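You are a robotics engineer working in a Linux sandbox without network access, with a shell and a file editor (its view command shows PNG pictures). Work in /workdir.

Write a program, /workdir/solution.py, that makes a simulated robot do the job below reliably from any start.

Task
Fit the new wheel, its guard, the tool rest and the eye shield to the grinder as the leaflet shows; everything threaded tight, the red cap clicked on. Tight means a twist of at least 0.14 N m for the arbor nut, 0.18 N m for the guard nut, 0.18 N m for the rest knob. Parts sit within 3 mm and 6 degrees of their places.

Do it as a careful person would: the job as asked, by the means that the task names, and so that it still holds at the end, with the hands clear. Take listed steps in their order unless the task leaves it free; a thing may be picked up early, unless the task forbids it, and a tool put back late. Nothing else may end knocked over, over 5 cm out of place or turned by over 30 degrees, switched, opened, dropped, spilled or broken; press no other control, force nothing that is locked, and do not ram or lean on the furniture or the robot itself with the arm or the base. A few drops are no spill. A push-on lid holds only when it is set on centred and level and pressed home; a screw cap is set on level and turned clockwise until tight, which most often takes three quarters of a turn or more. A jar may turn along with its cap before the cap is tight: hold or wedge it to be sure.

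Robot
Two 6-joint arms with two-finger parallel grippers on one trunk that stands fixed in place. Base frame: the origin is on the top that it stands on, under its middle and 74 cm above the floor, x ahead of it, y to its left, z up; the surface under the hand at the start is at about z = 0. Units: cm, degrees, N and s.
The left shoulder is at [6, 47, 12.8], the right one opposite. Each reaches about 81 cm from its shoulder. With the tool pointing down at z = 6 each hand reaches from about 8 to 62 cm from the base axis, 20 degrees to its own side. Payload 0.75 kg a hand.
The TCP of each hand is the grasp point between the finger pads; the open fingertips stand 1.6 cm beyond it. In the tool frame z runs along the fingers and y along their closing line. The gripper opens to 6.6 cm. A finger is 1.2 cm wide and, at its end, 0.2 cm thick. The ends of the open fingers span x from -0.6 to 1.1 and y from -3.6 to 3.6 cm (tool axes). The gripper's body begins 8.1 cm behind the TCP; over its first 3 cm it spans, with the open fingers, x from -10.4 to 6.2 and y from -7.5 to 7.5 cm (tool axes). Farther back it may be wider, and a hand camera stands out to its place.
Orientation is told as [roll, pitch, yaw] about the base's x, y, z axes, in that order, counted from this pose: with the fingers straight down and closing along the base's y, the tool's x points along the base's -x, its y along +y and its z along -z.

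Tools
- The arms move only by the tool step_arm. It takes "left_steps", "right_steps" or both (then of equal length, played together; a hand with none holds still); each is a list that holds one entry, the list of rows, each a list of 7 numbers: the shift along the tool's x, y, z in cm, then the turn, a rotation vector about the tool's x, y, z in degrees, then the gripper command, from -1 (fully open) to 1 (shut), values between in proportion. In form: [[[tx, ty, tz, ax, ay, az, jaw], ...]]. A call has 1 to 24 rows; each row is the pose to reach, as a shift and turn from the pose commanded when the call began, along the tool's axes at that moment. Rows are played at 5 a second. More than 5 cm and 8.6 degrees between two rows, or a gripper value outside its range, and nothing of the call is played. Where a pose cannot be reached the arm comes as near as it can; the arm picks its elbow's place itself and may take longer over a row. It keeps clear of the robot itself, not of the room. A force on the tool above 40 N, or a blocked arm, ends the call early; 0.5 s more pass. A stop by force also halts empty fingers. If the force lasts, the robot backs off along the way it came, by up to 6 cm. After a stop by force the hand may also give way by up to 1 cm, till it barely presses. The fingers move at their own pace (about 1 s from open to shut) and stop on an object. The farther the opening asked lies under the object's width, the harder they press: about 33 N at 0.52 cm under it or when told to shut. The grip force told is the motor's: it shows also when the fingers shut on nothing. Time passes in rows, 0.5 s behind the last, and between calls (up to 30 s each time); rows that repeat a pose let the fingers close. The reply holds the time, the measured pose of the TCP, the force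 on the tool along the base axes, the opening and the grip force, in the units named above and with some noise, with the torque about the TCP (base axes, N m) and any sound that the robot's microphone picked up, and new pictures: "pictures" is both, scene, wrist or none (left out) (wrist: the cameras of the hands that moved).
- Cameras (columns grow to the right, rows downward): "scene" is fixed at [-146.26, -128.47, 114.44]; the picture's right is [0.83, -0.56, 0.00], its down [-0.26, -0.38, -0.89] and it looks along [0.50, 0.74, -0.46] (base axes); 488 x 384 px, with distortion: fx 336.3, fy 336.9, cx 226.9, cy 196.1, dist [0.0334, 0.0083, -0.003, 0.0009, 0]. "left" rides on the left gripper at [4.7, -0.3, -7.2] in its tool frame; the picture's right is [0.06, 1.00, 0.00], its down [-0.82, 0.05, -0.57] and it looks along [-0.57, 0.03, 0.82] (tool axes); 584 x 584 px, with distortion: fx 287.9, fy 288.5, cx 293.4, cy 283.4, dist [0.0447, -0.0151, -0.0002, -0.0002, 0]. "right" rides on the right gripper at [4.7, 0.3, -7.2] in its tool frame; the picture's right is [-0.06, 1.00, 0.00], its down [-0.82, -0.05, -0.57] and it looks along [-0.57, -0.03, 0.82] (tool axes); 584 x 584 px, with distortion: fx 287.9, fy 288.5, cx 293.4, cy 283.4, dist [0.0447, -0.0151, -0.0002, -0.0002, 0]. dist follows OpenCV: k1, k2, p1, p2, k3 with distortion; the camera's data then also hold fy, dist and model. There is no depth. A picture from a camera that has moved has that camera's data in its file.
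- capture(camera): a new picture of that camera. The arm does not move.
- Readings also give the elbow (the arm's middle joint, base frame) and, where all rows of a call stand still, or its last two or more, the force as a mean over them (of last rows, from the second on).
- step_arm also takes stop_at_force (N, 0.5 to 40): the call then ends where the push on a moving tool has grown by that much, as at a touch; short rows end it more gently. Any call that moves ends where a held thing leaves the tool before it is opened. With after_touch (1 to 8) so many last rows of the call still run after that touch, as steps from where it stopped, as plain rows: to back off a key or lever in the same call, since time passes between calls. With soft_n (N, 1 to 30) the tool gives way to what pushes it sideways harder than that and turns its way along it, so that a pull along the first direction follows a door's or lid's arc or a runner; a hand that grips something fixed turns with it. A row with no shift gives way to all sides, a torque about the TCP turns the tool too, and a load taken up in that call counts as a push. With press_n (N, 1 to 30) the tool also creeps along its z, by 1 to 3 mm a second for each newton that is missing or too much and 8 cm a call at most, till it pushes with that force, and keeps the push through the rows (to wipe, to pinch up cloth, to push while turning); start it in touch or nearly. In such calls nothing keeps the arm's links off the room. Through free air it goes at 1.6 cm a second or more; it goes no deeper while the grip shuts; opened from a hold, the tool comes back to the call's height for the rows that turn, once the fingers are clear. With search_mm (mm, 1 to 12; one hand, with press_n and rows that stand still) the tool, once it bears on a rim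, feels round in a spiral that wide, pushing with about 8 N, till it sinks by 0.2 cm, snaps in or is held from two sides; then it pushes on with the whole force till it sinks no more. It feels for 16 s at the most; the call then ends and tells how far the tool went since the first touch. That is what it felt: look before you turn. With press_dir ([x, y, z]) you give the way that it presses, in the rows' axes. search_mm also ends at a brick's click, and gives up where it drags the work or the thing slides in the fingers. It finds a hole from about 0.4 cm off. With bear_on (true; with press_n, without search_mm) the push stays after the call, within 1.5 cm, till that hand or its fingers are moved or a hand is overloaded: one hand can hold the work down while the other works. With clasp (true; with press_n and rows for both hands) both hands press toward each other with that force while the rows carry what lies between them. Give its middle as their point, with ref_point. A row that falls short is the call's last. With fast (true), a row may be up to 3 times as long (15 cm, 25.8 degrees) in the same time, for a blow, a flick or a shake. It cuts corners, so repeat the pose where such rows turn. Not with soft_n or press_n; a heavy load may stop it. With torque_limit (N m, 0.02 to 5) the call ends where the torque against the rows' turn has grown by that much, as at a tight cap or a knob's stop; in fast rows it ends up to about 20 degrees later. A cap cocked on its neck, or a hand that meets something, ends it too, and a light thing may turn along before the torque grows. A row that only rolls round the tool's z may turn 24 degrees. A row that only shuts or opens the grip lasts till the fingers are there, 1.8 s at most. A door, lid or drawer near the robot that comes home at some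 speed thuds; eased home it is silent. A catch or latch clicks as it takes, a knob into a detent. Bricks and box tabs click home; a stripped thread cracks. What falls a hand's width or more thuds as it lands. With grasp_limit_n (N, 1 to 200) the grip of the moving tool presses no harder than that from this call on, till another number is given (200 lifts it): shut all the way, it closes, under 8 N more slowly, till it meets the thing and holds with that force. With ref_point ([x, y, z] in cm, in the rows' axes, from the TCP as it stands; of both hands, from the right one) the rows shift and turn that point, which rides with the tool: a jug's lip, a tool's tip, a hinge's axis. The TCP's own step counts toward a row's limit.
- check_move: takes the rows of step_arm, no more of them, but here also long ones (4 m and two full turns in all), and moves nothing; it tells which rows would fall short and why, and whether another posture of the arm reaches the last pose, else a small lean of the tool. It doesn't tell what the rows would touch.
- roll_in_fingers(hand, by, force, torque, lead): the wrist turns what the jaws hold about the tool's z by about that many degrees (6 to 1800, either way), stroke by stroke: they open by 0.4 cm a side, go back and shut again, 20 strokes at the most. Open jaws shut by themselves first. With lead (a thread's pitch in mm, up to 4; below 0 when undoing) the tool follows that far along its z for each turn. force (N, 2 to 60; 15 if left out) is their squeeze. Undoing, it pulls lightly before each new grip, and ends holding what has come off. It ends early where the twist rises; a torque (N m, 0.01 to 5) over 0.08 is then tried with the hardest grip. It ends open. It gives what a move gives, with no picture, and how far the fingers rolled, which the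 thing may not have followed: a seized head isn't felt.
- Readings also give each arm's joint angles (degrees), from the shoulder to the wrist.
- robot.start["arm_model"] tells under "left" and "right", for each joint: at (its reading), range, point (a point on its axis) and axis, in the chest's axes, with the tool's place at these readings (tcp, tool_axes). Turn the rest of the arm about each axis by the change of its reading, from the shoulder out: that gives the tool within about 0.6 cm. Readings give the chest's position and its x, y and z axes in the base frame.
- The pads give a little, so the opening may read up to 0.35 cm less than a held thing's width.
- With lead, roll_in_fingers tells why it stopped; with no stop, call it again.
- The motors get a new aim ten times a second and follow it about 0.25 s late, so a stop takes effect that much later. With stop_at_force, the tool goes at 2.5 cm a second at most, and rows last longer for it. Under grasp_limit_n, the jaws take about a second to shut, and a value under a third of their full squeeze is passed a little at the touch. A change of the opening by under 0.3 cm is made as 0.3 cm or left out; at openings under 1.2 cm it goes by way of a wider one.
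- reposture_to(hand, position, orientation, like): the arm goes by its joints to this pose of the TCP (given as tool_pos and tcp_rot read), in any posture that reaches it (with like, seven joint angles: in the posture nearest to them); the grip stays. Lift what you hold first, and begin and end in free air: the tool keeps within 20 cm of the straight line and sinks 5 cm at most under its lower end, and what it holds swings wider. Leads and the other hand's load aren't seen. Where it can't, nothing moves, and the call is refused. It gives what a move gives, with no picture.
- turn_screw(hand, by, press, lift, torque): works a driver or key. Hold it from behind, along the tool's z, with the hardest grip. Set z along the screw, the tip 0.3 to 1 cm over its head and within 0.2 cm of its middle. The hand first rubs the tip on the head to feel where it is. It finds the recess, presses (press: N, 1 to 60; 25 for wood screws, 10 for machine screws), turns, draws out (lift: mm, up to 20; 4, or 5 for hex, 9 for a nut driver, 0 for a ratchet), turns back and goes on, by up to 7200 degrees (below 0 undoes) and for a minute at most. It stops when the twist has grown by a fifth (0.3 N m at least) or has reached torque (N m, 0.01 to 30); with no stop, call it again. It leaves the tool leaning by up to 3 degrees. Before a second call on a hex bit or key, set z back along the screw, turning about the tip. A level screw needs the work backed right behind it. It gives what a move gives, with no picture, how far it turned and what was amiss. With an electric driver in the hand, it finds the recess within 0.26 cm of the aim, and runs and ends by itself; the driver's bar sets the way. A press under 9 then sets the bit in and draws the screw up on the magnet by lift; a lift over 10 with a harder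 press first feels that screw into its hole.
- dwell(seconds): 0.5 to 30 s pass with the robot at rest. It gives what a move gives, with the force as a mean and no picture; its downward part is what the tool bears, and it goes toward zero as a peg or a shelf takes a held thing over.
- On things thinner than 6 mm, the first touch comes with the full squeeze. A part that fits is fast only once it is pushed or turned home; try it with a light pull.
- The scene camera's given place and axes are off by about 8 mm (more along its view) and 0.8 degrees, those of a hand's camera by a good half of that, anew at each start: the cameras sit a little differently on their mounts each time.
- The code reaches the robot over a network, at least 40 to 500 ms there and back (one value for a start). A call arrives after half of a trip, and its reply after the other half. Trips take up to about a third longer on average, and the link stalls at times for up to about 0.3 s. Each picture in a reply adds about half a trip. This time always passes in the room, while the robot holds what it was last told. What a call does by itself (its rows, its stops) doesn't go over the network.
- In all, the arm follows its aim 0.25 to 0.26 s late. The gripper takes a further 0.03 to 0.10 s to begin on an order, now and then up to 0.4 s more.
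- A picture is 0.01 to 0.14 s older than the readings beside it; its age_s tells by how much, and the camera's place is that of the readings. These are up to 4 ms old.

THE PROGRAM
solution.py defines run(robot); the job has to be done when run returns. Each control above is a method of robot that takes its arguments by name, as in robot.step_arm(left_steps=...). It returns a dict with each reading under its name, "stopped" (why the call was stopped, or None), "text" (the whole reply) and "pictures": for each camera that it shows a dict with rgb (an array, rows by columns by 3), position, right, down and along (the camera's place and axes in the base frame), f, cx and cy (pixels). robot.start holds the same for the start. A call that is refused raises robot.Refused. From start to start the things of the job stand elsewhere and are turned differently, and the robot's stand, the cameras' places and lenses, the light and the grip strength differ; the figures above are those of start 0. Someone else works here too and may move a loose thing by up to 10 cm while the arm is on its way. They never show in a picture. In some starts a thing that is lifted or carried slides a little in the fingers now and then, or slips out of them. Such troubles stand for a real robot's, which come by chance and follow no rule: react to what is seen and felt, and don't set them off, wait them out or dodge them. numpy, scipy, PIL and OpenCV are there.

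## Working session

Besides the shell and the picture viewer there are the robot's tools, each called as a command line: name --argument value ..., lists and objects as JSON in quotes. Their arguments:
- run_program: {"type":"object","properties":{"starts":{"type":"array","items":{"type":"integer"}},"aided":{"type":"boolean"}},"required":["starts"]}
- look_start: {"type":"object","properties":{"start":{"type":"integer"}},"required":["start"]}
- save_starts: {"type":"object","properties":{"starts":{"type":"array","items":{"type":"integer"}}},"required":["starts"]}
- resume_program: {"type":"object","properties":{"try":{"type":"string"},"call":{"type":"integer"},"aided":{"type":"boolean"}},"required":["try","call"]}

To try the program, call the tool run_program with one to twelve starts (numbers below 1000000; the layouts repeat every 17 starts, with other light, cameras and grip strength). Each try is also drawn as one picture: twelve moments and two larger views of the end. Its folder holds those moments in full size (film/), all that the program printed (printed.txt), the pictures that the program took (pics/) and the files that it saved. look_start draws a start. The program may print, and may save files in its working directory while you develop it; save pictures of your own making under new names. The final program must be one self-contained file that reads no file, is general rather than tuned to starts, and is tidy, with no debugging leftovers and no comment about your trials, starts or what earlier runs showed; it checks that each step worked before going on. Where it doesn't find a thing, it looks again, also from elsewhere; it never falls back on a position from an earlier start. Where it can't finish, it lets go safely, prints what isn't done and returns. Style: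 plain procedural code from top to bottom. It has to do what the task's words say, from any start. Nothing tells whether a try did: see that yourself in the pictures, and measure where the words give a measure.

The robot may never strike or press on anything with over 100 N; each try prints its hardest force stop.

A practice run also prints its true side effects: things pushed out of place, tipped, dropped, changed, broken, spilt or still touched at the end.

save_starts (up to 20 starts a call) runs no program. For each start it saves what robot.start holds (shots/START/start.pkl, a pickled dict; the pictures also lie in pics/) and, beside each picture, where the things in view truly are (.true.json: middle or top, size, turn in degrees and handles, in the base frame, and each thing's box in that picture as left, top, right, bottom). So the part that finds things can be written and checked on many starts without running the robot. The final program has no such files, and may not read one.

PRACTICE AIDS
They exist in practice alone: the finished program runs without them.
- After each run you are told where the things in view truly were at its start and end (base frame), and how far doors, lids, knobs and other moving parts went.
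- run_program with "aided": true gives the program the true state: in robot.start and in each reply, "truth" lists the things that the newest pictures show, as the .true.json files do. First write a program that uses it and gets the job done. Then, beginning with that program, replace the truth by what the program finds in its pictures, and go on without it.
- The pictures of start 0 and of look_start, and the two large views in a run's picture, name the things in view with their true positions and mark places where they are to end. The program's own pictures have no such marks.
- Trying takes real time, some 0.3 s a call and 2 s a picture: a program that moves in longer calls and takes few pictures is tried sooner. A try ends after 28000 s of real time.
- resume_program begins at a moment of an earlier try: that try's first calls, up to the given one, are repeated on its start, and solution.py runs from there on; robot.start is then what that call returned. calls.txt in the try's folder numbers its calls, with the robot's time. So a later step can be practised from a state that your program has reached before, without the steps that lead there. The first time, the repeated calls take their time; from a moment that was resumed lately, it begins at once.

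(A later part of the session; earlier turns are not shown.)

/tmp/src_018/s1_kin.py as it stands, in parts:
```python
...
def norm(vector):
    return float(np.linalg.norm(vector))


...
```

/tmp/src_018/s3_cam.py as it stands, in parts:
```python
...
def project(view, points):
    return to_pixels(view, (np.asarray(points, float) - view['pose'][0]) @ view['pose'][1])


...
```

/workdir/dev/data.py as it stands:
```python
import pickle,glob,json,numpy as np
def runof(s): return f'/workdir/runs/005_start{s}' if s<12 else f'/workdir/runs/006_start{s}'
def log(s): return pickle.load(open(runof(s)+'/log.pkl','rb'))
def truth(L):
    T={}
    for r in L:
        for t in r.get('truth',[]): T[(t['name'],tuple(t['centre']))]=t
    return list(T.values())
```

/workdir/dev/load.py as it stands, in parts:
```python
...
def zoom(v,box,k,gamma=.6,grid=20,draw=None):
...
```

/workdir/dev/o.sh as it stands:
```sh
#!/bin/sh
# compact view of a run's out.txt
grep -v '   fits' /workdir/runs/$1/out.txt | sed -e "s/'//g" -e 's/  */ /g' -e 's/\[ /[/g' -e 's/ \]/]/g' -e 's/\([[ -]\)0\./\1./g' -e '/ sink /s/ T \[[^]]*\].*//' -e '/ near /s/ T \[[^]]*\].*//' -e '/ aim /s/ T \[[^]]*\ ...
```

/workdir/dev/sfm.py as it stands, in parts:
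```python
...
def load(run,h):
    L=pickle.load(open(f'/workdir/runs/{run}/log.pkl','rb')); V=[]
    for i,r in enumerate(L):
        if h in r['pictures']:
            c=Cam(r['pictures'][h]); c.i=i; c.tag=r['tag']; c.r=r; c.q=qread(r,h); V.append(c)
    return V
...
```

```bash
cd /workdir; ls runs/018_start0 runs/018_start0/film | head -80; ls runs/018_start0/pics | wc -l; cat dev/m.py dev/z.py dev/zr.py; sed -n 30,104p dev/load.py
```

```text
runs/018_start0:
after0.pkl
after1.pkl
after2.pkl
after3.pkl
after4.pkl
aim027.pkl
aim030.pkl
aim047.pkl
aim049.pkl
aim066.pkl
aim069.pkl
aim071.pkl
aim074.pkl
aim089.pkl
aim092.pkl
aim108.pkl
aim111.pkl
bench140.pkl
calls.pkl
calls.txt
end.pkl
film
film.png
out.txt
pick017.pkl
pick018.pkl
pick038.pkl
pick039.pkl
pick057.pkl
pick058.pkl
pick080.pkl
pick081.pkl
pick099.pkl
pick100.pkl
pick117.pkl
pick118.pkl
pics
printed.txt
search127.pkl
search145.pkl
search148.pkl
search153.pkl
search159.pkl
search162.pkl
search166.pkl
search171.pkl
search174.pkl
search178.pkl
seen036.pkl
seen055.pkl
seen078.pkl
seen097.pkl
seen115.pkl
solution.py
state.pkl
survey.pkl

runs/018_start0/film:
00_0s.png
01_29s.png
02_55s.png
03_115s.png
04_151s.png
05_193s.png
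06_226s.png
07_287s.png
08_362s.png
09_451s.png
10_532s.png
11_637s.png
256
import sys,cv2,numpy as np
# m.py cols size crop files...
c=int(sys.argv[1]); S=int(sys.argv[2]); F=sys.argv[3:]
ims=[cv2.resize(cv2.imread(f),(S,S),interpolation=cv2.INTER_AREA) for f in F]
for im,f in zip(ims,F): cv2.putText(im,f.split('/')[-1],(4,14),0,.45,(255,255,255),1)
while len(ims)%c: ims.append(ims[0]*0)
cv2.imwrite('/tmp/m.png',np.vstack([np.hstack(ims[i:i+c]) for i in range(0,len(ims),c)]))
exec(open('/workdir/dev/load.py').read())
# z.py size run/file.pkl ... : zoomed overlays of the fitted part in both views
S=int(sys.argv[1]); rows=[]
for f in sys.argv[2:]:
    d=pickle.load(open('/workdir/runs/'+f+'.pkl','rb')); scene['fitted']=d['fitted']; scene['grinder']=d['grinder']; T=[(SHAPES[d['kind']],d['pose'])]
    for v in d['views']:
        px=project(v,d['pose'][0]+SHAPES[d['kind']]['edges'][:,:3]@d['pose'][1].T); c=(px.min(0)+px.max(0))/2; r=int((px.max(0)-px.min(0)).max()*.6+22); c=c.astype(int)
        im=zoom(v,(c[0]-r,c[1]-r,c[0]+r,c[1]+r),S/(2*r),.65,0,[(project(v,visible_edges(v,assembly(),T)[0]),(0,255,0)),(project(v,visible_edges(v,T,assembly())[0]),(0,0,255))])
        im=cv2.resize(im,(S,S))[::-1,::-1].copy(); cv2.putText(im,f.split('/')[-1],(4,14),0,.5,(255,255,255),1); rows.append(im)
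c=max(2,1700//S//2*2)
while len(rows)%c and len(rows)>c: rows.append(rows[0]*0)
cv2.imwrite('/tmp/m.png',np.vstack([np.hstack(rows[i:i+c]) for i in range(0,len(rows),c)]))
exec(open('/workdir/dev/load.py').read())
# zr.py size run/file:view ... raw zooms
S=int(sys.argv[1]); rows=[]
for f in sys.argv[2:]:
    f,i=f.split(':'); d=pickle.load(open('/workdir/runs/'+f+'.pkl','rb')); v=d['views'][int(i)]
    px=project(v,d['pose'][0]+SHAPES[d['kind']]['edges'][:,:3]@d['pose'][1].T); c=(px.min(0)+px.max(0))/2; r=int((px.max(0)-px.min(0)).max()*.55+10); c=c.astype(int)
    im=cv2.resize(zoom(v,(c[0]-r,c[1]-r,c[0]+r,c[1]+r),S/(2*r),.55,0),(S,S))[::-1,::-1].copy(); cv2.putText(im,f.split('/')[-1],(4,14),0,.5,(255,255,255),1); rows.append(im)
c=1700//S
while len(rows)%c and len(rows)>c: rows.append(rows[0]*0)
cv2.imwrite('/tmp/m.png',np.vstack([np.hstack(rows[i:i+c]) for i in range(0,len(rows),c)]))
        for p in f(np.reshape(pts,(-1,2))):
            if 0<=p[0]<im.shape[1]-1 and 0<=p[1]<im.shape[0]-1: cv2.circle(im,(int(p[0]*16),int(p[1]*16)),10,col,-1,cv2.LINE_AA,4)
    return im
def tri(obs):
    A=np.zeros((3,3)); b=np.zeros(3)
    for v,uv in obs:
        d=v['pose'][1]@local_rays(v,[uv])[0]; d/=norm(d); P=np.eye(3)-np.outer(d,d); A+=P; b+=P@v['pose'][0]
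    X=np.linalg.solve(A,b); return X,np.array([norm(project(v,X)-uv) for v,uv in obs]).round(1)
def overlay(v,things,box=None,k=2,others=(),gamma=.7,grid=0,spacing=3,size=None):
    p,t=visible_edges(v,things,others,spacing); px=project(v,p)
    if box is None:
        if not len(px): px=np.array([[292.,292]])
        c=(px.min(0)+px.max(0))/2; r=(px.max(0)-px.min(0)).max()/2*1.15+6; box=(c[0]-r,c[1]-r,c[0]+r,c[1]+r)
    if size: k=size/(int(box[2])-int(box[0]))
    im=zoom(v,box,k,gamma,grid,[(px,(0,255,0))])
    return im
def parfit(build,p0,views,free=None,viewspread=None,iters=(3,2,1.5,1.5,1.5),sd=.15,others=()):
    """build(p)->things; fits dict p (keys in free) with optional per-view camera corrections"""
    p=dict(p0); keys=list(free or p)
    def allpts(p): 
        T=build(p); return np.vstack([o+m['edges'][:,:3]@R.T for m,(o,R) in T]),T
    from scipy.spatial import cKDTree
    for reach in iters:
        P,T=allpts(p); D=[]
        for k in keys:
            for e in (1e-5,-1e-5,1e-7):
                Q,_=allpts({**p,k:p[k]+e})
                if Q.shape==P.shape: D.append((Q-P)/e); break
            else: D.append(np.zeros_like(P)); print('topology',k)
        D=np.stack(D,-1); tree=cKDTree(P); n=len(keys); N=n+6*len(views); rows=[]
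        for i,v in enumerate(views):
            pts,tg=visible_edges(v,T,others,2.5)
            if not len(pts): continue
            px,nr=edge_normals(v,pts,tg); S=np.einsum('ni,nik->nk',nr,pixel_slopes(v,pts,v['pose'][0])); J=np.zeros((len(pts),N))
            J[:,:n]=np.einsum('ni,nik->nk',S[:,:3],D[tree.query(pts)[1]]); J[:,n+6*i:n+6*i+6]=-S
            rows.append((J,*edge_peaks(v,px,nr,reach+1)))
        J,O,W=[np.vstack(c) for c in zip(*rows)]
        pri=np.r_[[sd*(20 if k.startswith(('yaw','a_')) else 1) for k in keys],np.tile(viewspread if viewspread is not None else [1e-4]*6,len(views))]
        so=np.r_[np.zeros(n),np.concatenate([pose_error(v['pose'],v.setdefault('pose0',v['pose'])) for v in views])]; x=np.zeros(N)
        for blur in np.maximum(np.array([.6,.6,.45,.45,.35,.35])*reach,.6):
            m=O-(J@x)[:,None]; sh=W*np.exp(-.5*(m/blur)**2); ag=sh.max(1).mean(); sh/=sh.sum(1,keepdims=True)+.25
            A=J.T@(J*sh.sum(1)[:,None])/(2*blur)**2+np.diag(1/pri**2); x+=np.linalg.solve(A,J.T@(sh*m).sum(1)/(2*blur)**2-(so+x)/pri**2)
        for i,k in enumerate(keys): p[k]+=x[i]
        for i,v in enumerate(views): v['pose']=moved(v['pose'],x[n+6*i:n+6*i+6])
    s=np.sqrt(np.diag(np.linalg.inv(A)))
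    print('agree',round(ag,3),' '.join(f'{k}={p[k]:.2f}'+(f'(?{s[i]:.2f})' if s[i]>.04 and not k.startswith(('yaw','a_')) else '') for i,k in enumerate(keys)))
    return p
NAME={'guard back':'guard back','shaft collar':'collar','wheel flange':'flange','wheel bush':'bush','new grinding wheel':'wheel','guard sleeve':'sleeve','guard hood':'hood','tool rest':'tool rest','spark guard':'spark guard','eye shield':'eye shield','arbor nut':'arbor nut','guard nut':'guard nut','peg board':'peg board','post cap':'cap','rest knob':'knob','motor bearing':'bearing','wheel block':'block'}
def true_parts(T):
    out=[]
    for t in T:
        n=NAME.get(t['name'])
        if n:
            m=SHAPES[n]; R=rot_z(t['yaw']+90); c=(m['low']+m['high'])/2
            out.append((n,(np.array([*(np.array(t['centre'])-R@c)[:2],t['foot_top_z'][0]]),R)))
    return out
import os
ALIGN=pickle.load(open('/workdir/dev/align.pkl','rb')) if os.path.exists('/workdir/dev/align.pkl') else {}
GP=pickle.load(open('/workdir/dev/gp.pkl','rb')); LP=pickle.load(open('/workdir/dev/lp.pkl','rb'))
def aligned(s): return [(n,compose(ALIGN[s],p)) for n,p in true_parts(TRUTH[s])]
import json
def restore(f):
    d=pickle.load(open(f,'rb')); calibration.update(d['cal']); table_tone.update(d['tone']); arms.update(d['arms']); scene.update(d['scene']); scene['fixed']=ROBOT+[(globals()[n],p) for n,p in d['scene']['fixed']]
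def picview(run,name,reply):
    j=json.load(open(f'/workdir/runs/{run}/pics/{name}.json')); j['rgb']=cv2.imread(f'/workdir/runs/{run}/pics/{name}.png')[...,::-1].copy(); h=name.split('_')[1]
    return make_view(h,read_joints(reply,h),float(reply[h+'_gripper_width']),j)
def say(*a): print(*a)
def keepviews(*a,**k): pass
def shots(*a,**k): pass
def truth(*a): return ''
def forces(*a): return ''
LADDER=False; CALLS=[]
def pp(pose,rel=None):
    if rel is not None: return f'{pose[0]-rel[0]} rot {vec_of(pose[1]@rel[1].T).round(1)}'
    return f'{pose[0]} l{lean_of(pose):.1f} y{yaw_of(pose):.0f}'
```

View /workdir/runs/018_start0/film.png

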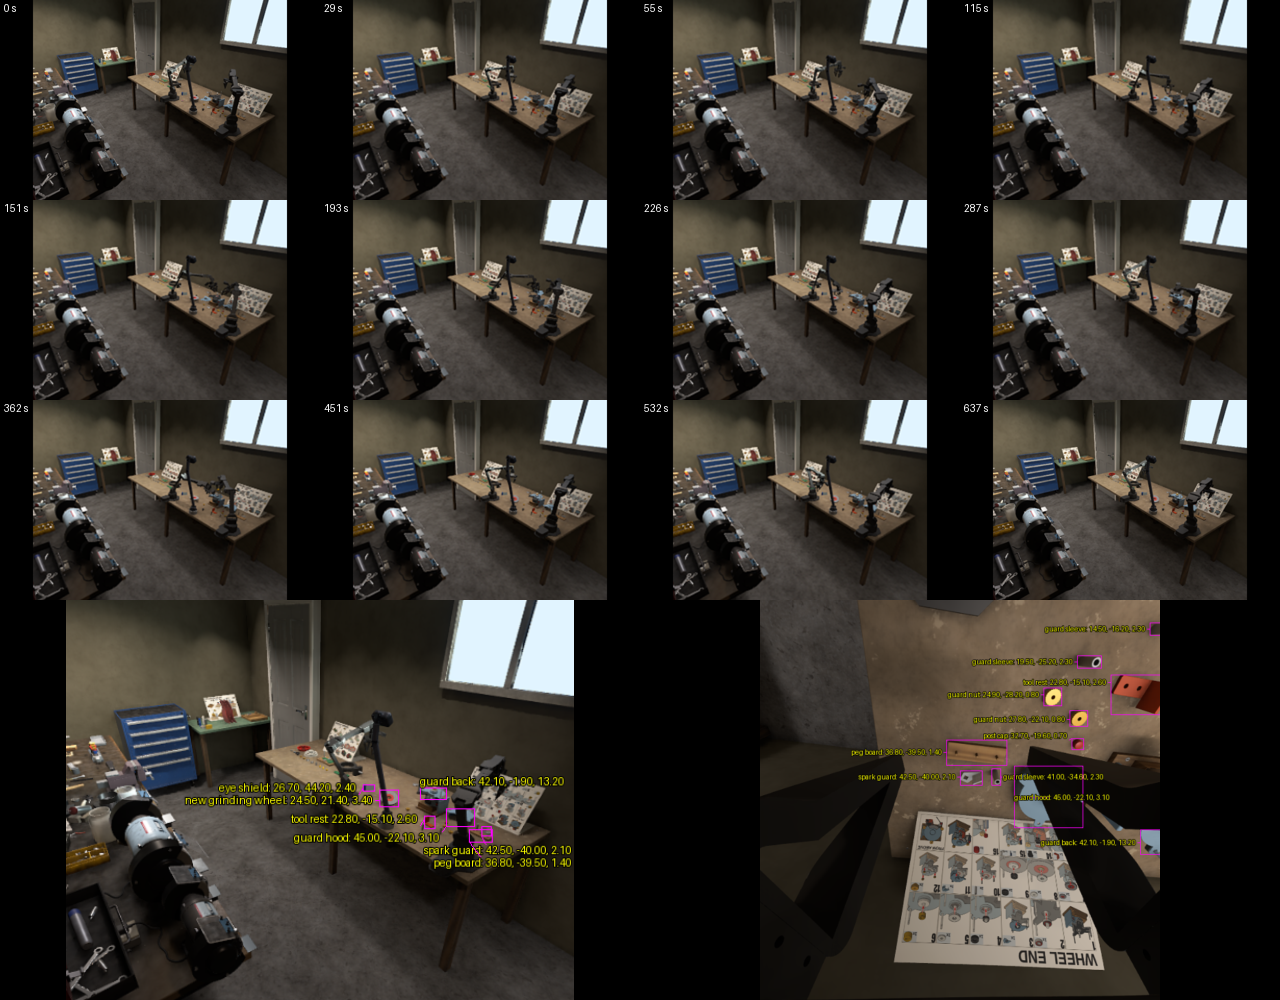

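```bash
cd /workdir; cat > dev/v.py <<'EOF'
exec(open('/workdir/dev/load.py').read())
# v.py size half x y z run/file ... : all views of the files cropped round a point
S=int(sys.argv[1]); half=float(sys.argv[2]); rows=[]
for a in sys.argv[3:]:
    f,at=a.split('@'); P=np.array(eval(at),float); d=pickle.load(open('/workdir/runs/'+f+'.pkl','rb'))
    for v in d['views']:
        c=project(v,P[None])[0]
        if not (0<c[0]<584 and 0<c[1]<584): continue
        r=int(half*288/norm(P-v['pose'][0])); c=c.astype(int)
        im=cv2.resize(zoom(v,(c[0]-r,c[1]-r,c[0]+r,c[1]+r),S/(2*r),.6,0),(S,S))[::-1,::-1].copy(); cv2.putText(im,f[4:],(4,14),0,.5,(255,255,255),1); rows.append(im)
c=1500//S; rows=rows[:c*3]
while len(rows)%c and len(rows)>c: rows.append(rows[0]*0)
cv2.imwrite('/tmp/m.png',np.vstack([np.hstack(rows[i:i+c]) for i in range(0,len(rows),c)]))
EOF
python dev/v.py 370 12 018_start0/search127@24,22,3 018_start11/search134@33,31,2 018_start8/search195@71,-20,1 018_start8/search191@71,-20,1  018_start8/search177@71,-20,1; python - <<'EOF'
import pickle,numpy as np
for s,n in((0,'new grinding wheel'),(11,'new grinding wheel'),(8,'wheel flange')):
    C=pickle.load(open(f'/workdir/runs/018_start{s}/calls.pkl','rb')); last=None
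    for i,c in enumerate(C):
        for t in c[4].get('truth') or []:
            if t['name']==n and (t['tilt']>1) and (t['centre'],t['tilt'])!=last: print(s,i,t); last=(t['centre'],t['tilt'])
EOF
```

```text
0 121 {'name': 'new grinding wheel', 'centre': [24.7, 21.6, 3.6], 'size': [12.5, 12.5, 1.6], 'yaw': -139.0, 'tilt': 26, 'foot_top_z': [-0.4, 7.5]}
0 123 {'name': 'new grinding wheel', 'centre': [24.5, 21.4, 3.4], 'size': [12.5, 12.5, 1.6], 'yaw': -141.0, 'tilt': 26, 'foot_top_z': [-0.7, 7.5]}
11 129 {'name': 'new grinding wheel', 'centre': [30.7, 31.5, 2.3], 'size': [12.5, 12.5, 1.6], 'yaw': -134.0, 'tilt': 15, 'foot_top_z': [-0.7, 5.3]}
8 89 {'name': 'wheel flange', 'centre': [71.5, -20.7, 0.7], 'size': [4.4, 4.4, 0.8], 'yaw': 30.0, 'tilt': 180, 'foot_top_z': [0.3, 1.1]}
```

View /tmp/m.png

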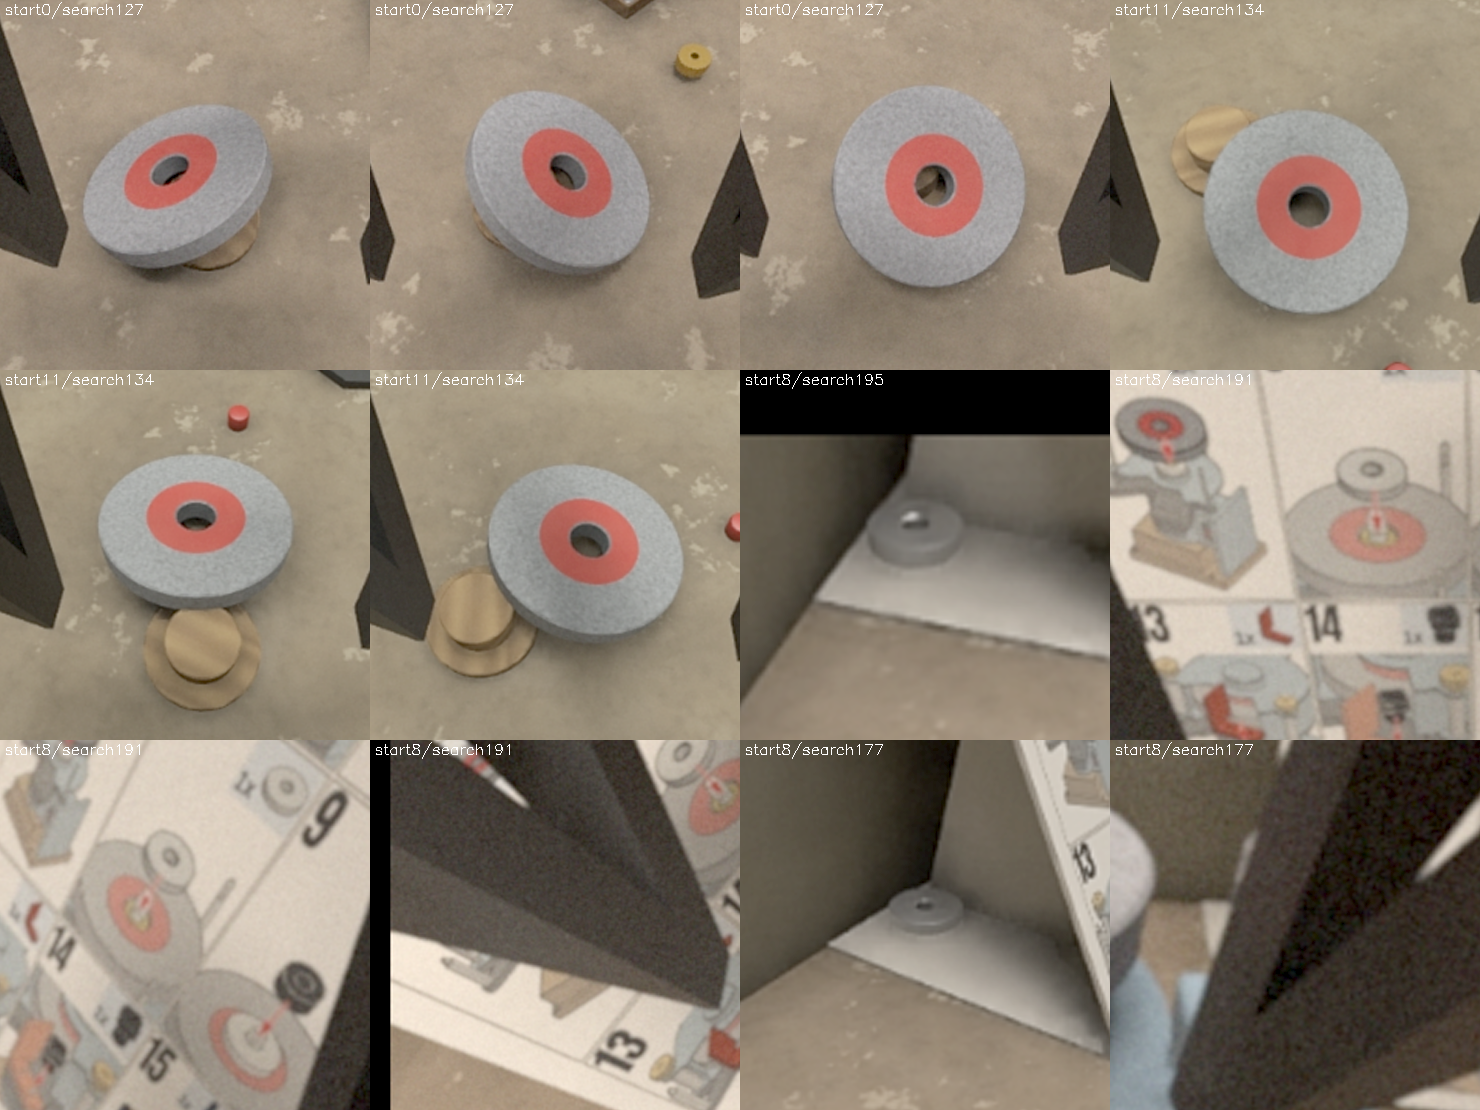

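```bash
cd /workdir; echo "### 4"; sh dev/o.sh 018_start4 170 | sed -n '/===== collar/,$p' | grep -v 'no route' | head -75; echo "### 1";  sh dev/o.sh 018_start1 170 | sed -n '/===== arbor/,$p' | head -40
```

```text
### 4
65 ===== collar .88 right 20.0 [27.39 -18.9 -.] l0.0 y0 605 76
68 close .73 .5 [27.35 -19.04 -.] l0.0 y0 true [27.2 -19.0] z0.0 y71 t0
69 close .69 .46 [27.35 -19.07 -.] l0.0 y-0 true [27.2 -19.0] z0.0 y71 t0
71 near [-.03 -.03 -.08] F [-.2 .7 2.7]
73 picked F [.2 .2 -5.4] T [.13 -.08 .05] w 2.35 [-.02 . -.15] rot [-.2 -.2 .]
77 measured .67 [.04 .06 -.1 -.96 .58 -.] [40.36 -1.63 18.99] l1.7 y61 true [40.3 -1.9] z19.0 y133 t1
77 aim [.01 .18 5.99] rot [-1.4 .9 .1] F [8.7 11.4 4.4]
77 floor .1999999999999993
78 sink 18.45 [-.07 -.02 5.36] F [8.4 11. 4.4]
79 sink 17.4 [.01 -.03 4.75] F [8. 9.3 3.7]
80 measured .7 [-.02 -.02 .02 -.4 .31 -.] [40.32 -1.85 17.78] l0.2 y61 true [40.2 -2.1] z17.7 y133 t1
81 sink 14.25 [.07 -.06 1.63] F [6.3 7.8 1.6]
82 sink 13.2 [. .03 .64] F [3.5 4.2 4.3]
83 measured .7 [-.02 -.03 .02 -.14 .25 -.] [40.32 -1.82 13.64] l0.3 y61 true [40.2 -2.0] z13.6 y133 t2
83 down False
85 measured .71 [.02 .04 -.03 .11 .01 .] [40.39 -1.77 19.17] l0.0 y60 true [40.3 -2.0] z19.1 y133 t2
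85 aim [.04 .04 6.17] rot [. -. -.1] F [-7.1 -9.9 -4.5]
85 floor .3000000000000007
86 sink 18.45 [.03 -.04 5.15] F [3. 4.6 2.2]
87 sink 17.4 [-.06 -.08 4.29] F [9.9 12. 2.6]
88 measured .71 [-.01 . . -.13 .04 -.] [40.26 -1.91 17.27] l0.3 y60 true [40.2 -2.2] z17.2 y133 t2
89 sink 14.25 [.02 -.06 1.43] F [6. 7.3 1.9]
90 sink 13.2 [.04 -.01 .59] F [1.1 -.2 2.9]
91 measured .69 [-.01 -.03 .02 . .11 -.] [40.33 -1.8 13.61] l0.5 y61 true [40.3 -2.0] z13.5 y133 t2
91 down False
93 measured .69 [. .01 -. .14 -.05 .] [40.25 -1.83 19.45] l0.2 y61 true [40.2 -2.1] z19.4 y133 t2
93 aim [-.1 -.02 6.45] rot [.2 -.1 .3] F [-7.4 -9.1 -6.3]
93 floor .3000000000000007
94 sink 18.45 [.02 -.08 5.12] F [3.4 4.1 3.5]
95 sink 17.4 [-.02 -.07 4.02] F [2.2 4.2 -.5]
96 measured .67 [-. . -. -.26 .1 -.] [40.33 -1.88 16.99] l0.9 y61 true [40.3 -2.1] z16.9 y133 t1
97 sink 14.25 [.05 -.02 1.61] F [3.1 4.6 -1.8]
98 sink 13.2 [.01 -.03 .63] F [.3 1. 2.1]
99 measured .73 [. -.01 -.01 .14 .03 .] [40.34 -1.83 13.64] l0.6 y60 true [40.3 -2.1] z13.6 y133 t3
99 down False
101 measured .66 [.02 .04 -.02 .33 -.2 .] [40.47 -1.82 19.31] l0.3 y60 true [40.4 -2.1] z19.3 y133 t2
101 aim [.12 -.01 6.31] rot [. -.3 -.2] F [-8.1 -8.4 -5.1]
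101 floor .1999999999999993
102 sink 18.45 [.05 -.04 5.55] F [3. 3.3 3.1]
103 sink 17.4 [-.02 -.11 4.08] F [2.1 2.7 -1.8]
104 measured .68 [-.01 -.01 .01 -.1 -.05 -.] [40.3 -1.92 17.12] l0.6 y60 true [40.2 -2.2] z17.1 y133 t1
105 sink 14.25 [-.06 -.08 1.18] F [7.4 9.3 .7]
106 sink 13.2 [-.05 .02 .67] F [.1 -1. 3.5]
107 measured .71 [-.01 -.03 .02 .04 .11 -.] [40.28 -1.81 13.66] l0.4 y61 true [40.2 -2.0] z13.6 y133 t2
107 down False
109 measured .69 [.01 .03 -.02 .07 -.08 .] [40.43 -1.84 19.39] l0.4 y60 true [40.3 -2.1] z19.3 y133 t2
109 aim [.09 -.03 6.39] rot [.1 -.4 -.2] F [-6.1 -8.9 -4.3]
109 floor .1999999999999993
110 sink 18.45 [-.05 .09 5.36] F [3.8 4.2 2.8]
111 sink 17.4 [-.11 -.06 4.6] F [4.9 6.6 2.7]
112 measured .7 [-. -.01 . -.18 .04 -.] [40.22 -1.87 17.61] l0.3 y61 true [40.2 -2.1] z17.6 y133 t2
113 sink 14.25 [.03 .03 1.7] F [6. 7.3 1.9]
114 sink 13.2 [.01 -. .65] F [5.2 5.5 6.]
115 measured .72 [-. -.02 . .03 .03 .] [40.32 -1.81 13.63] l0.5 y61 true [40.2 -2.1] z13.6 y133 t2
115 down False
117 measured .69 [.02 .04 -.03 .28 -.24 .] [40.28 -1.66 19.38] l0.5 y61 true [40.2 -1.9] z19.4 y133 t2
117 aim [-.06 .15 6.38] rot [.5 -.2 .] F [-7.3 -10. -4.3]
117 floor .1999999999999993
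118 sink 18.45 [.01 .02 5.18] F [3.8 5.4 3.1]
119 sink 17.4 [.02 -.03 3.89] F [8.2 10.2 3.2]
120 measured .69 [-.02 -.03 .04 -.33 .16 -.] [40.36 -1.89 16.92] l0.9 y61 true [40.3 -2.1] z16.9 y133 t1
121 sink 14.25 [-.03 -.05 1.38] F [7.1 9.1 1.7]
122 sink 13.2 [-. -.07 .7] F [3. 3. 2.8]
123 measured .7 [-. -.01 . .03 .1 -.] [40.31 -1.84 13.67] l0.3 y60 true [40.2 -2.1] z13.6 y133 t2
123 down False
124 END 2 [collar flange bush wheel flange arbor nut sleeve sleeve sleeve hood guard nut guard nut guard nut tool rest knob spark guard eye shield cap] 922
### 1
181 ===== arbor nut .05 right .0 [25.06 -32.66 -.] l0.0 y180 960 94
184 close .67 .78 [25.01 -32.68 .] l0.0 y180 true [25.2 -32.6] z0.0 y-69 t0
185 close .66 .6 [25.04 -32.68 .] l0.0 y180 true [25.2 -32.6] z0.0 y-69 t0
187 near [.09 .01 -.02] F [1.6 .5 4.2]
189 picked F [-.7 .8 -6.] T [.11 -.14 -.03] w 2.88 [-.01 . -.08] rot [.2 .1 -.2]
193 measured .61 [. .02 .02 .57 -.53 -.] [40.28 -22.2 19.58] l0.8 y53 true [40.3 -22.0] z19.4 y165 t0
193 aim [.06 -.05 2.38] rot [.6 -.6 -.2] F [-.3 -.5 1.6]
194 sink 18.45 [.06 -.02 1.31] F [1.9 . 3.6]
195 sink 17.65 [.08 -.03 .79] F [3.8 2.8 13.7]
196 measured .57 [-.01 -.03 .09 .35 -.14 .] [40.28 -22.2 18.11] l0.7 y54 true [40.3 -22.0] z17.9 y162 t0
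196 down False
198 measured .57 [.04 .05 -.06 2.33 -1.73 -.03] [40.28 -22.18 18.07] l1.8 y54 true [40.3 -22.0] z17.9 y161 t0
198 aim [.06 -.03 .87] rot [1.6 -.7 -.] F [-6.9 -5.3 -18.6]
199 sink 18.45 [.04 -.06 .88] F [-7.6 -7.6 -16.8]
200 sink 17.65 [.07 -.06 .86] F [9.1 5.8 5.8]
201 measured .55 [-.01 .01 -.01 .87 -.77 .] [40.27 -22.19 18.09] l1.5 y53 true [40.3 -22.0] z17.9 y160 t0
201 down False
203 measured .59 [. .01 -.44 1.74 -1.45 -.02] [40.25 -22.2 18.13] l1.3 y54 true [40.3 -22.0] z17.9 y159 t0
203 aim [.03 -.05 .93] rot [1.1 -.6 -.1] F [-6.8 -6.5 -19.]
204 ! step_arm stopped in row 5 (right hand): the held thing left the tool; the commanded pose is now the measured one
204 LOST right [40.16 -22.2 20.06] l0.6 y54
211 search arbor nut [40.16 -22.2 20.06] 3 []
228 search arbor nut [40.02 59.64 -.] 3 []
231 search arbor nut [43.44 59.49 .] 3 []
234 search arbor nut [36.77 62.11 -.] 3 []
238 search arbor nut [55. .] 2 []
241 search arbor nut [6. 22.] 3 []
247 search arbor nut [6. -22.] 3 []
250 search arbor nut [54. -30.] 3 []
254 search arbor nut [54. 30.] 3 []
258 search arbor nut [20. -64.] 3 []
262 search arbor nut [42. -62.] 3 []
266 search arbor nut [26. 48.] 3 []
267 END 7 [arbor nut sleeve sleeve sleeve hood guard nut guard nut guard nut tool rest knob spark guard eye shield cap] 1231
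```

```bash
cd /workdir; for s in 2 3 5 6 7 9 10; do echo "### $s"; sh dev/o.sh 018_start$s 200 | awk '/=====/{k=$3" "$4} /measured/{m=$0} / sink /{sk=$0} / down /{ if (k ~ /nut|knob/) print k, "|", sk, "|", m, "|", $3}' | sed -e 's/measured//' -e 's/sink [0-9.]*//' -e 's/| [0-9]*  \([.0-9]*\) \[[^]]*\] \[[^ ]* [^ ]* /| \1 z/' | cut -c1-150 | head -22; done
```

```text
### 2
arbor nut | 186  [-.1 -.04 .93] F [4. -10.8 4.2] | .65 z18.01] l0.5 y-12 true [35.3 3.0] z17.9 y36 t0 | True
guard nut | 336  [.07 .07 .56] F [4.6 -4.1 -1.6] | .7 z18.28] l0.2 y-6 true [43.4 3.0] z18.2 y114 t0 | True
guard nut | 400  [.03 .03 .66] F [5.9 -9.9 1.7] | .67 z18.31] l0.6 y54 true [31.9 10.4] z18.2 y69 t0 | True
guard nut | 455  [.02 -.01 .65] F [4.9 5.8 5.6] | .79 z18.3] l0.3 y84 true [31.9 -4.3] z18.2 y69 t0 | True
knob .11 | 533  [-.01 .03 .78] F [3.8 10.7 4.9] | .76 z14.04] l0.1 y78 true [25.9 -2.4] z13.9 y77 t0 | True
### 3
arbor nut | 202  [-.04 -.08 .88] F [8.7 9.5 4.2] | .64 z18.01] l2.1 y90 true [40.3 -2.0] z17.9 y13 t0 | True
guard nut | 359  [-.05 -.11 .74] F [-4.1 -1.9 .2] | .77 z18.36] l4.9 y78 true [48.4 -1.9] z18.1 y-87 t5 | False
guard nut | 364  [-.07 -.03 .66] F [-1.6 -2.7 5.2] | .79 z18.27] l0.2 y78 true [48.4 -2.0] z18.2 y-88 t0 | True
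guard nut | 445  [-.12 .02 .54] F [6.5 10.9 -1.6] | .76 z18.25] l0.2 y90 true [36.9 5.3] z18.2 y73 t0 | True
guard nut | 591  [-.1 -.02 .52] F [5.6 4.7 -.4] | .39 z17.73] l0.6 y102 true [36.6 -9.6] z17.2 y-105 t45 | False
guard nut | 598  [-.08 .05 .48] F [3.9 4.2 12.1] | .47 z17.73] l1.6 y102 true [36.6 -9.5] z17.1 y-104 t47 | False
guard nut | 603  [-.07 -.01 .39] F [5.1 6.4 1.1] | .43 z17.46] l2.2 y102 true [36.5 -9.4] z17.6 y-103 t47 | True
guard nut | 665  [-.06 .02 .21] F [6.7 9.4 3.2] | .53 z17.88] l0.3 y102 true [36.9 -9.4] z18.4 y-64 t173 | False
guard nut | 672  [.02 -.06 .27] F [7. 8.3 3.1] | .66 z17.99] l0.2 y102 true [36.9 -9.5] z18.6 y-64 t180 | True
knob .11 | 783  [-.06 .05 .76] F [.7 1.7 13.] | .74 z14.06] l0.3 y78 true [30.9 -7.4] z13.9 y167 t0 | True
### 5
arbor nut | 188  [.03 -.05 .81] F [-1.7 1.4 6.3] | .6 z18.04] l0.9 y-23 true [35.3 3.0] z17.9 y26 t0 | True
guard nut | 335  [-.01 .04 .61] F [10.1 -13.2 3.6] | .69 z18.28] l0.5 y-11 true [43.4 3.0] z18.2 y-10 t0 | True
guard nut | 423  [.08 .02 .65] F [7.9 -9.9 6.5] | .78 z18.33] l0.4 y54 true [31.9 10.3] z18.2 y-34 t0 | True
guard nut | 557  [.1 .04 .65] F [.4 -5.8 13.2] | .79 z18.27] l0.4 y-24 true [31.9 -4.3] z18.2 y79 t0 | True
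knob .11 | 651  [-.04 .06 .81] F [2.9 .7 -2.9] | .73 z14.08] l0.0 y79 true [25.9 -2.4] z13.9 y-12 t0 | True
### 6
arbor nut | 186  [-.02 -.02 .78] F [5.5 -11.3 .] | .61 z18.01] l0.6 y-6 true [35.3 3.0] z17.9 y116 t0 | True
guard nut | 355  [-.08 -.08 .66] F [9. -13.4 3.3] | .75 z18.27] l0.2 y-6 true [43.4 3.0] z18.2 y-70 t0 | True
guard nut | 417  [-.01 -.07 .63] F [-1.3 -1.8 10.] | .81 z18.35] l0.3 y42 true [31.9 10.3] z18.2 y118 t0 | True
guard nut | 471  [-.03 -.06 .55] F [4.6 -14. 2.3] | .72 z18.25] l0.1 y-24 true [31.9 -4.3] z18.2 y149 t0 | True
knob .11 | 555  [-.02 .02 .74] F [3. 6.4 5.8] | .83 z13.93] l0.3 y78 true [25.9 -2.4] z13.9 y-12 t0 | True
### 7
arbor nut | 179  [-.14 -.05 .77] F [5.6 -10.6 -2.] | .66 z17.99] l0.6 y24 true [35.3 3.0] z17.9 y72 t0 | True
guard nut | 333  [-. .02 .58] F [5. -10. 9.2] | .79 z18.27] l0.1 y-11 true [43.4 3.0] z18.2 y42 t0 | True
guard nut | 392  [.01 .09 .59] F [-.4 -3.1 9.1] | .8 z18.32] l0.1 y43 true [31.9 10.3] z18.2 y94 t0 | True
guard nut | 466  [-.05 .19 1.63] F [2.4 4. 8.5] | .71 z19.29] l0.8 y91 true [31.9 10.5] z19.2 y-135 t0 | False
guard nut | 471  [.15 .2 1.57] F [3.7 5.2 11.] | .73 z19.29] l0.5 y91 true [32.0 10.5] z19.2 y-135 t0 | False
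guard nut | 476  [.11 .13 1.6] F [2.7 5.2 9.7] | .72 z19.3] l1.0 y91 true [32.0 10.4] z19.2 y-135 t1 | False
guard nut | 481  [. .22 1.61] F [5.5 9.2 15.8] | .69 z19.3] l1.1 y91 true [31.9 10.5] z19.2 y-135 t1 | False
guard nut | 486  [.03 .14 1.57] F [6.6 11. 12.1] | .71 z19.31] l1.5 y91 true [32.0 10.4] z19.1 y-135 t2 | False
guard nut | 491  [.04 .29 1.58] F [4.8 8.5 15.] | .72 z19.29] l1.2 y91 true [32.0 10.6] z19.2 y-135 t1 | False
guard nut | 515  [.13 -.15 1.55] F [3.4 -7.4 6.8] | .71 z19.3] l1.6 y55 true [32.0 10.2] z19.1 y98 t2 | False
guard nut | 520  [.09 -.08 1.6] F [3.7 -7.1 17.2] | .7 z19.32] l1.4 y55 true [31.9 10.2] z19.2 y98 t2 | False
guard nut | 525  [.16 -.08 1.6] F [4.6 -7.4 9.1] | .68 z19.29] l1.6 y55 true [32.0 10.2] z19.1 y98 t2 | False
guard nut | 530  [.07 -.18 1.6] F [5.2 -10.5 12.6] | .68 z19.3] l1.8 y55 true [32.0 10.2] z19.1 y98 t2 | False
guard nut | 535  [.09 -.18 1.63] F [6.6 -12.9 14.8] | .69 z19.31] l1.9 y55 true [32.0 10.1] z19.1 y98 t2 | False
guard nut | 540  [.13 -.04 1.64] F [4.3 -5.6 9.7] | .69 z19.32] l1.7 y55 true [32.0 10.3] z19.1 y98 t2 | False
guard nut | 562  [.16 -.14 1.6] F [2. -1.3 7.1] | .74 z19.32] l2.0 y97 true [32.1 10.2] z19.2 y18 t1 | False
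guard nut | 567  [.1 -.12 1.6] F [.5 -.6 9.6] | .73 z19.32] l1.5 y97 true [32.0 10.2] z19.2 y19 t0 | False
guard nut | 572  [.1 -.12 1.6] F [2.7 -3.2 11.8] | .72 z19.31] l1.4 y97 true [32.1 10.2] z19.2 y19 t0 | False
guard nut | 577  [.18 -.14 1.59] F [5.9 -6.7 20.3] | .74 z19.3] l1.1 y97 true [32.1 10.2] z19.2 y20 t0 | False
guard nut | 582  [.22 -.1 1.52] F [2.7 -2.1 19.] | .77 z19.3] l1.4 y97 true [31.9 10.3] z17.6 y117 t0 | False
guard nut | 587  [.09 -.24 1.57] F [4.4 -7. 19.5] | .71 z19.31] l1.4 y97 true [32.0 10.1] z19.2 y20 t0 | False
guard nut | 623  [-.01 -.01 .9] F [4.8 -7.8 13.9] | .51 z18.81] l3.5 y97 true [31.9 10.3] z17.6 y117 t0 | False
### 9
arbor nut | 183  [-.01 -. .82] F [.6 -1.7 2.9] | .6 z18.01] l0.5 y-12 true [35.3 3.0] z17.9 y-19 t0 | True
guard nut | 342  [-.1 -.06 .69] F [9.5 10.2 2.7] | .77 z18.35] l2.8 y90 true [43.2 2.8] z18.2 y74 t3 | False
guard nut | 347  [.06 -.11 .63] F [6.4 6.4 .2] | .75 z18.28] l0.2 y89 true [43.4 3.0] z18.2 y72 t0 | True
guard nut | 420  [-.03 -.01 .63] F [-.2 2.2 11.4] | .73 z18.32] l0.4 y90 true [31.9 10.4] z18.2 y-66 t0 | True
guard nut | 482  [-.06 -.08 .66] F [5.8 8.7 4.3] | .7 z18.29] l0.3 y71 true [31.9 -4.4] z18.2 y151 t0 | True
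knob .11 | 556  [-.03 .02 .78] F [5. 10.1 3.5] | .67 z14.03] l0.2 y78 true [25.9 -2.4] z13.9 y168 t0 | True
### 10
arbor nut | 165  [-.16 .01 .89] F [.2 -3. 10.3] | .64 z17.98] l0.6 y-13 true [40.3 3.0] z17.9 y95 t0 | True
guard nut | 341  [-.04 . .62] F [2.2 -1.5 -3.4] | .78 z18.31] l0.2 y-19 true [48.4 3.1] z18.2 y83 t0 | True
guard nut | 414  [-. .02 .65] F [1.1 -10.1 10.4] | .82 z18.27] l0.5 y41 true [36.9 10.4] z18.2 y127 t0 | True
guard nut | 472  [-.03 .03 .67] F [8.4 11.2 1.7] | .73 z18.3] l0.3 y95 true [36.9 -4.3] z18.2 y48 t0 | True
knob .18 | 550  [.02 .05 .77] F [5.3 9.9 8.9] | .69 z14.04] l0.4 y78 true [30.9 -2.4] z13.9 y-12 t0 | True
```

```bash
cd /workdir; echo "### 7"; sh dev/o.sh 018_start7 190 | awk '$1>=385 && $1<=462' | grep -v -E 'mend' | cut -c1-170; echo "### 3"; sh dev/o.sh 018_start3 190 | awk '($1>=523 && $1<=532) || ($1>=575 && $1<=612) || ($1>=652 && $1<=685)' | grep -v -E 'mend| aim |near' | cut -c1-170
```

```text
### 7
385 picked F [3.2 -14.7 -1.3] T [.2 .05 .02] w 2.45 [.03 . -.02] rot [.3 -. -.2]
390 measured .74 [.04 .05 -.01 -.12 -.28 -.] [31.11 11.06 19.7] l0.3 y43 true [31.8 10.4] z19.5 y93 t1
390 aim [-.12 .2 2.] rot [.3 .2 -.3] F [2.8 -8.6 2.9]
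391 sink 18.85 [-.03 -.09 1.4] F [. -3.5 3.2]
392 sink 18.05 [.01 .09 .59] F [-.4 -3.1 9.1]
393 measured .8 [-.02 -.01 .01 -.1 .12 .] [31.23 10.87 18.32] l0.1 y43 true [31.9 10.3] z18.2 y94 t0
393 down True
394 swing 24.0 -144.0
395 turned 0 .51 0 -144 .19 F [-8.6 5.3 -1.5] T [-.02 -.1 .08] w 2.45 true [31.9 10.3] z18.1 y-54 t0
397 nut .8 [-.02 . .57] rot [-. -. .]
398 turned 1 .53 24 -144 .19 F [-7.4 3.8 .2] T [-.06 -.32 .15] w 2.48 true [31.9 10.3] z18.1 y140 t0
400 turned 2 .48 24 -144 .19 F [-9.2 7.4 .4] T [-.02 -.38 .07] w 2.43 true [31.9 10.3] z18.0 y-27 t0
402 turned 3 .43 24 -145 .19 F [-10.3 8.1 .7] T [-.02 -.3 .1] w 2.48 true [31.9 10.3] z18.0 y163 t0
404 turned 4 .38 24 -144 .19 F [-8. 5.5 .7] T [.03 -.34 .07] w 2.45 true [31.9 10.3] z17.9 y-1 t0
406 nut .81 [-.02 .01 .38] rot [-. -. .]
408 turned 5 .34 24 -144 .19 F [-8.2 6. .3] T [. -.26 .07] w 2.45 true [31.9 10.3] z17.9 y-173 t0
410 turned 6 .29 24 -144 .19 F [-7.3 4.3 -.2] T [-.06 -.28 .08] w 2.48 true [31.9 10.3] z17.9 y20 t0
412 turned 7 .24 24 -144 .19 F [-7.3 3.9 -.4] T [.06 -.3 .11] w 2.43 true [31.9 10.3] z17.8 y-147 t0
414 turned 8 .2 24 -144 .19 F [-9.5 7.9 -.9] T [.06 -.23 .05] w 2.48 true [31.9 10.3] z17.8 y46 t0
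416 nut .83 [-.01 . .2] rot [-. -. .]
417 turned 9 .15 24 -145 .19 F [-9.5 6.2 .3] T [-.03 -.35 .08] w 2.43 true [31.9 10.3] z17.7 y-119 t0
419 turned 10 .1 24 -145 .19 F [-8.2 4.8 -.2] T [-.03 -.29 .09] w 2.47 true [31.9 10.3] z17.7 y70 t0
421 turned 11 .06 24 -144 .19 F [-9.2 6.6 -.7] T [.05 -.32 .1] w 2.45 true [31.9 10.3] z17.6 y-91 t0
423 ! step_arm stopped in row 24 (left hand): the torque grew by the amount asked; the commanded pose is now the measured one
423 turned 12 .01 24 -140 .19 HALT F [3.6 .3 6.8] T [.14 .23 -.42] w 2.43 true [31.9 10.3] z17.6 y127 t0
425 nut .8 [-.01 . .03] rot [-. -. .]
427 turned 13 .01 24 -50 .25 F [1.2 -7.8 -1.8] T [.18 -.04 .21] w 2.47 true [31.9 10.3] z17.6 y119 t0
429 ! step_arm stopped in row 6 (left hand): the torque grew by the amount asked; the commanded pose is now the measured one
429 turned 14 .0 -11 -32 .25 HALT F [-.2 4.5 -2.2] T [-.09 -.02 -.29] w 2.43 true [31.9 10.3] z17.6 y119 t0
431 turned 15 .0 -47 -120 .31 F [-6. 3. -.2] T [-.09 -.15 .39] w 2.45 true [31.9 10.3] z17.6 y118 t0
434 turned 16 .0 11 -62 .31 F [1.3 -7.9 .] T [.17 -.02 .47] w 2.45 true [31.9 10.3] z17.6 y118 t0
435 nut .8 [-.01 .01 .03] rot [. . -.]
437 ! step_arm stopped in row 10 (left hand): the torque grew by the amount asked; the commanded pose is now the measured one
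437 LOST left [29.51 12.09 17.23] l2.5 y-33
442 search guard nut [29.51 12.09 17.23] 3 []
442 ===== guard nut 3.14 right 40.0 [39.13 -32.71 .] l0.0 y108 1947 130
444 close .83 .56 [39.01 -32.93 -.] l0.0 y108 true [39.2 -33.7] z0.0 y-118 t0
445 close .79 .46 [38.98 -33.01 -.] l0.0 y108 true [39.2 -33.7] z0.0 y-118 t0
447 near [.08 .11 .03] F [2. -.6 2.9]
449 ! step_arm stopped in row 7 (right hand): the held thing left the tool; the commanded pose is now the measured one
449 LOST right [39.64 -34.46 2.73] l0.4 y108
454 search guard nut [39.64 -34.46 2.73] 3 [([39.14 -33.37 -.] l0.0 y0 .68)]
454 ===== guard nut 3.14 right 40.0 [39.14 -33.37 -.] l0.0 y108 1973 132
455 close .83 .6 [39.17 -33.46 -.] l0.0 y108 true [39.4 -34.2] z0.0 y-118 t0
456 close .8 .45 [39.15 -33.5 -.] l0.0 y108 true [39.4 -34.2] z0.0 y-118 t0
458 near [.05 -.05 -.04] F [2.3 -1.3 1.8]
460 picked F [-2. 1.1 -5.2] T [-.01 -.16 -.08] w 2.43 [-.01 . -.1] rot [-. .1 -.1]
### 3
523 turned 36 .0 7 -67 .31 F [-3.5 -13.2 -3.7] T [.08 -.03 .13] w 2.48 true [36.9 5.4] z17.6 y60 t0
524 nut .82 [.01 .02 .02] rot [-.1 . -.]
525 STEP 13 guard nut 2291
525 ===== guard nut .05 right 10.0 [49.47 -36.28 -.] l0.0 y0 2292 136
527 close .52 .68 [49.12 -36.26 -.] l0.0 y-0 true [50.1 -36.4] z-.8 y150 t44
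528 close .4 .68 [49.04 -36.3 -.] l0.0 y-0 true [50.1 -36.4] z-.8 y150 t44
532 ! step_arm stopped in row 9 (right hand): the held thing left the tool; the commanded pose is now the measured one
532 LOST right [48.49 -36.36 5.29] l0.3 y0
575 close .32 .76 [50.06 -37.63 -.] l0.0 y-0 true [50.5 -37.5] z-.8 y152 t44
576 close .42 .61 [50.31 -37.66 .] l0.0 y-0 true [50.5 -37.5] z-.8 y152 t44
581 picked F [-.6 -.6 -4.6] T [-.02 -.15 -.01] w 2.38 [-.21 . -.16] rot [-.2 -.4 .]
585 measured .41 [. -.12 .02 -6.22 -1.29 .] [36.49 -9.35 19.78] l6.8 y102 true [36.6 -9.5] z18.7 y-106 t46
587 measured .43 [-.03 .16 -.04 7.12 1.41 .07] [36.54 -9.17 19.68] l7.2 y102 true [36.7 -9.6] z18.6 y-105 t43
589 measured .38 [.06 -.08 .06 -2.09 -.36 -.01] [36.57 -9.4 19.88] l1.9 y102 true [36.7 -9.6] z18.8 y-107 t46
590 sink 18.85 [-.02 -.01 1.12] F [7.3 7.4 2.4]
591 sink 18.05 [-.1 -.02 .52] F [5.6 4.7 -.4]
592 measured .39 [.06 -.29 -.49 -.79 -.12 -.] [36.52 -9.58 17.73] l0.6 y102 true [36.6 -9.6] z17.2 y-105 t45
592 down False
594 measured .41 [-.11 .23 .44 -2.34 -.51 -.03] [36.5 -9.01 20.43] l2.3 y102 true [36.6 -9.2] z19.5 y-106 t44
596 measured .41 [.07 -.02 .08 1.74 .5 .] [36.67 -9.36 19.88] l1.8 y102 true [36.7 -9.6] z18.8 y-105 t44
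597 sink 18.85 [-.1 .01 1.67] F [2.2 1. 2.8]
598 sink 18.05 [-.08 .05 .48] F [3.9 4.2 12.1]
599 measured .47 [.08 -.33 -.46 -1.91 -.38 -.01] [36.56 -9.57 17.73] l1.6 y102 true [36.6 -9.5] z17.1 y-104 t47
599 down False
601 measured .41 [-.03 .11 -.11 .01 -.06 .] [36.46 -9.18 19.67] l0.3 y102 true [36.5 -9.2] z19.2 y-103 t47
602 sink 18.85 [.07 .02 .78] F [5.2 5.2 2.9]
603 sink 18.05 [-.07 -.01 .39] F [5.1 6.4 1.1]
604 measured .43 [.23 -.07 -.64 -2.29 -.45 -.01] [36.7 -9.36 17.46] l2.2 y102 true [36.5 -9.4] z17.6 y-103 t47
604 down True
605 swing 84.0 -84.0
606 turned 0 .53 0 -84 .19 F [-5. -7.2 -3.4] T [.13 -.04 .07] w 2.37 true [36.9 -8.7] z18.2 y174 t46
607 ! step_arm {heard: thud}
608 nut .09 [.01 -. -.08] rot [-. . .]
609 LOST right [36.17 -9.57 17.18] l6.7 y18
652 close .4 .85 [51.84 -30.74 -.] l0.0 y36 true [52.4 -30.6] z0.0 y-133 t180
653 close .4 .73 [51.8 -30.85 -.] l0.0 y36 true [52.4 -30.6] z0.0 y-133 t180
657 picked F [. .4 -3.5] T [.08 -.14 .02] w 2.43 [.15 . -.07] rot [-.2 . -.1]
661 measured .57 [-.15 .62 -1.13 6.21 1.39 .06] [36.28 -8.55 18.94] l6.7 y102 true [36.7 -8.9] z19.6 y-64 t180
663 measured .59 [.01 . .01 -.09 .13 -.] [36.6 -9.29 19.78] l0.3 y102 true [37.0 -9.4] z20.3 y-64 t173
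664 sink 18.85 [-.07 .06 .61] F [6.7 8.6 3.5]
665 sink 18.05 [-.06 .02 .21] F [6.7 9.4 3.2]
666 measured .53 [.18 -.18 -.03 -.28 .08 -.] [36.68 -9.44 17.88] l0.3 y102 true [36.9 -9.4] z18.4 y-64 t173
666 down False
668 measured .67 [-.15 .03 .14 -5.88 -1.25 -.1] [36.48 -9.29 20.44] l5.7 y102 true [36.8 -9.3] z20.9 y-64 t174
670 measured .66 [-.01 -. -.02 -.3 -.14 -.] [36.55 -9.22 19.64] l0.7 y102 true [36.9 -9.3] z20.2 y-64 t179
671 sink 18.85 [-.03 -.01 1.] F [6.6 8.1 3.8]
672 sink 18.05 [.02 -.06 .27] F [7. 8.3 3.1]
673 measured .66 [.01 -. . -.02 -.13 -.] [36.57 -9.36 17.99] l0.2 y102 true [36.9 -9.5] z18.6 y-64 t180
673 down True
674 swing 84.0 -84.0
675 turned 0 .53 0 -84 .19 F [-4.9 -7.9 -4.1] T [.14 -.02 .02] w 2.43 true [36.9 -9.5] z18.5 y-148 t180
677 nut .71 [.02 -.04 -.51] rot [. -. -.]
679 turned 1 .0 84 9 .19 F [8.7 7.3 1.6] T [-.05 .14 .03] w 2.5 true [36.9 -9.4] z18.0 y137 t180
682 turned 2 .0 49 -26 .19 F [6.5 7.2 3.2] T [-.1 .08 -.01] w 2.43 true [36.8 -9.3] z17.6 y61 t180
684 turned 3 .0 13 -62 .19 F [-.7 -.4 -.8] T [.15 -.04 .03] w 2.48 true [36.9 -9.4] z17.6 y-13 t180
```

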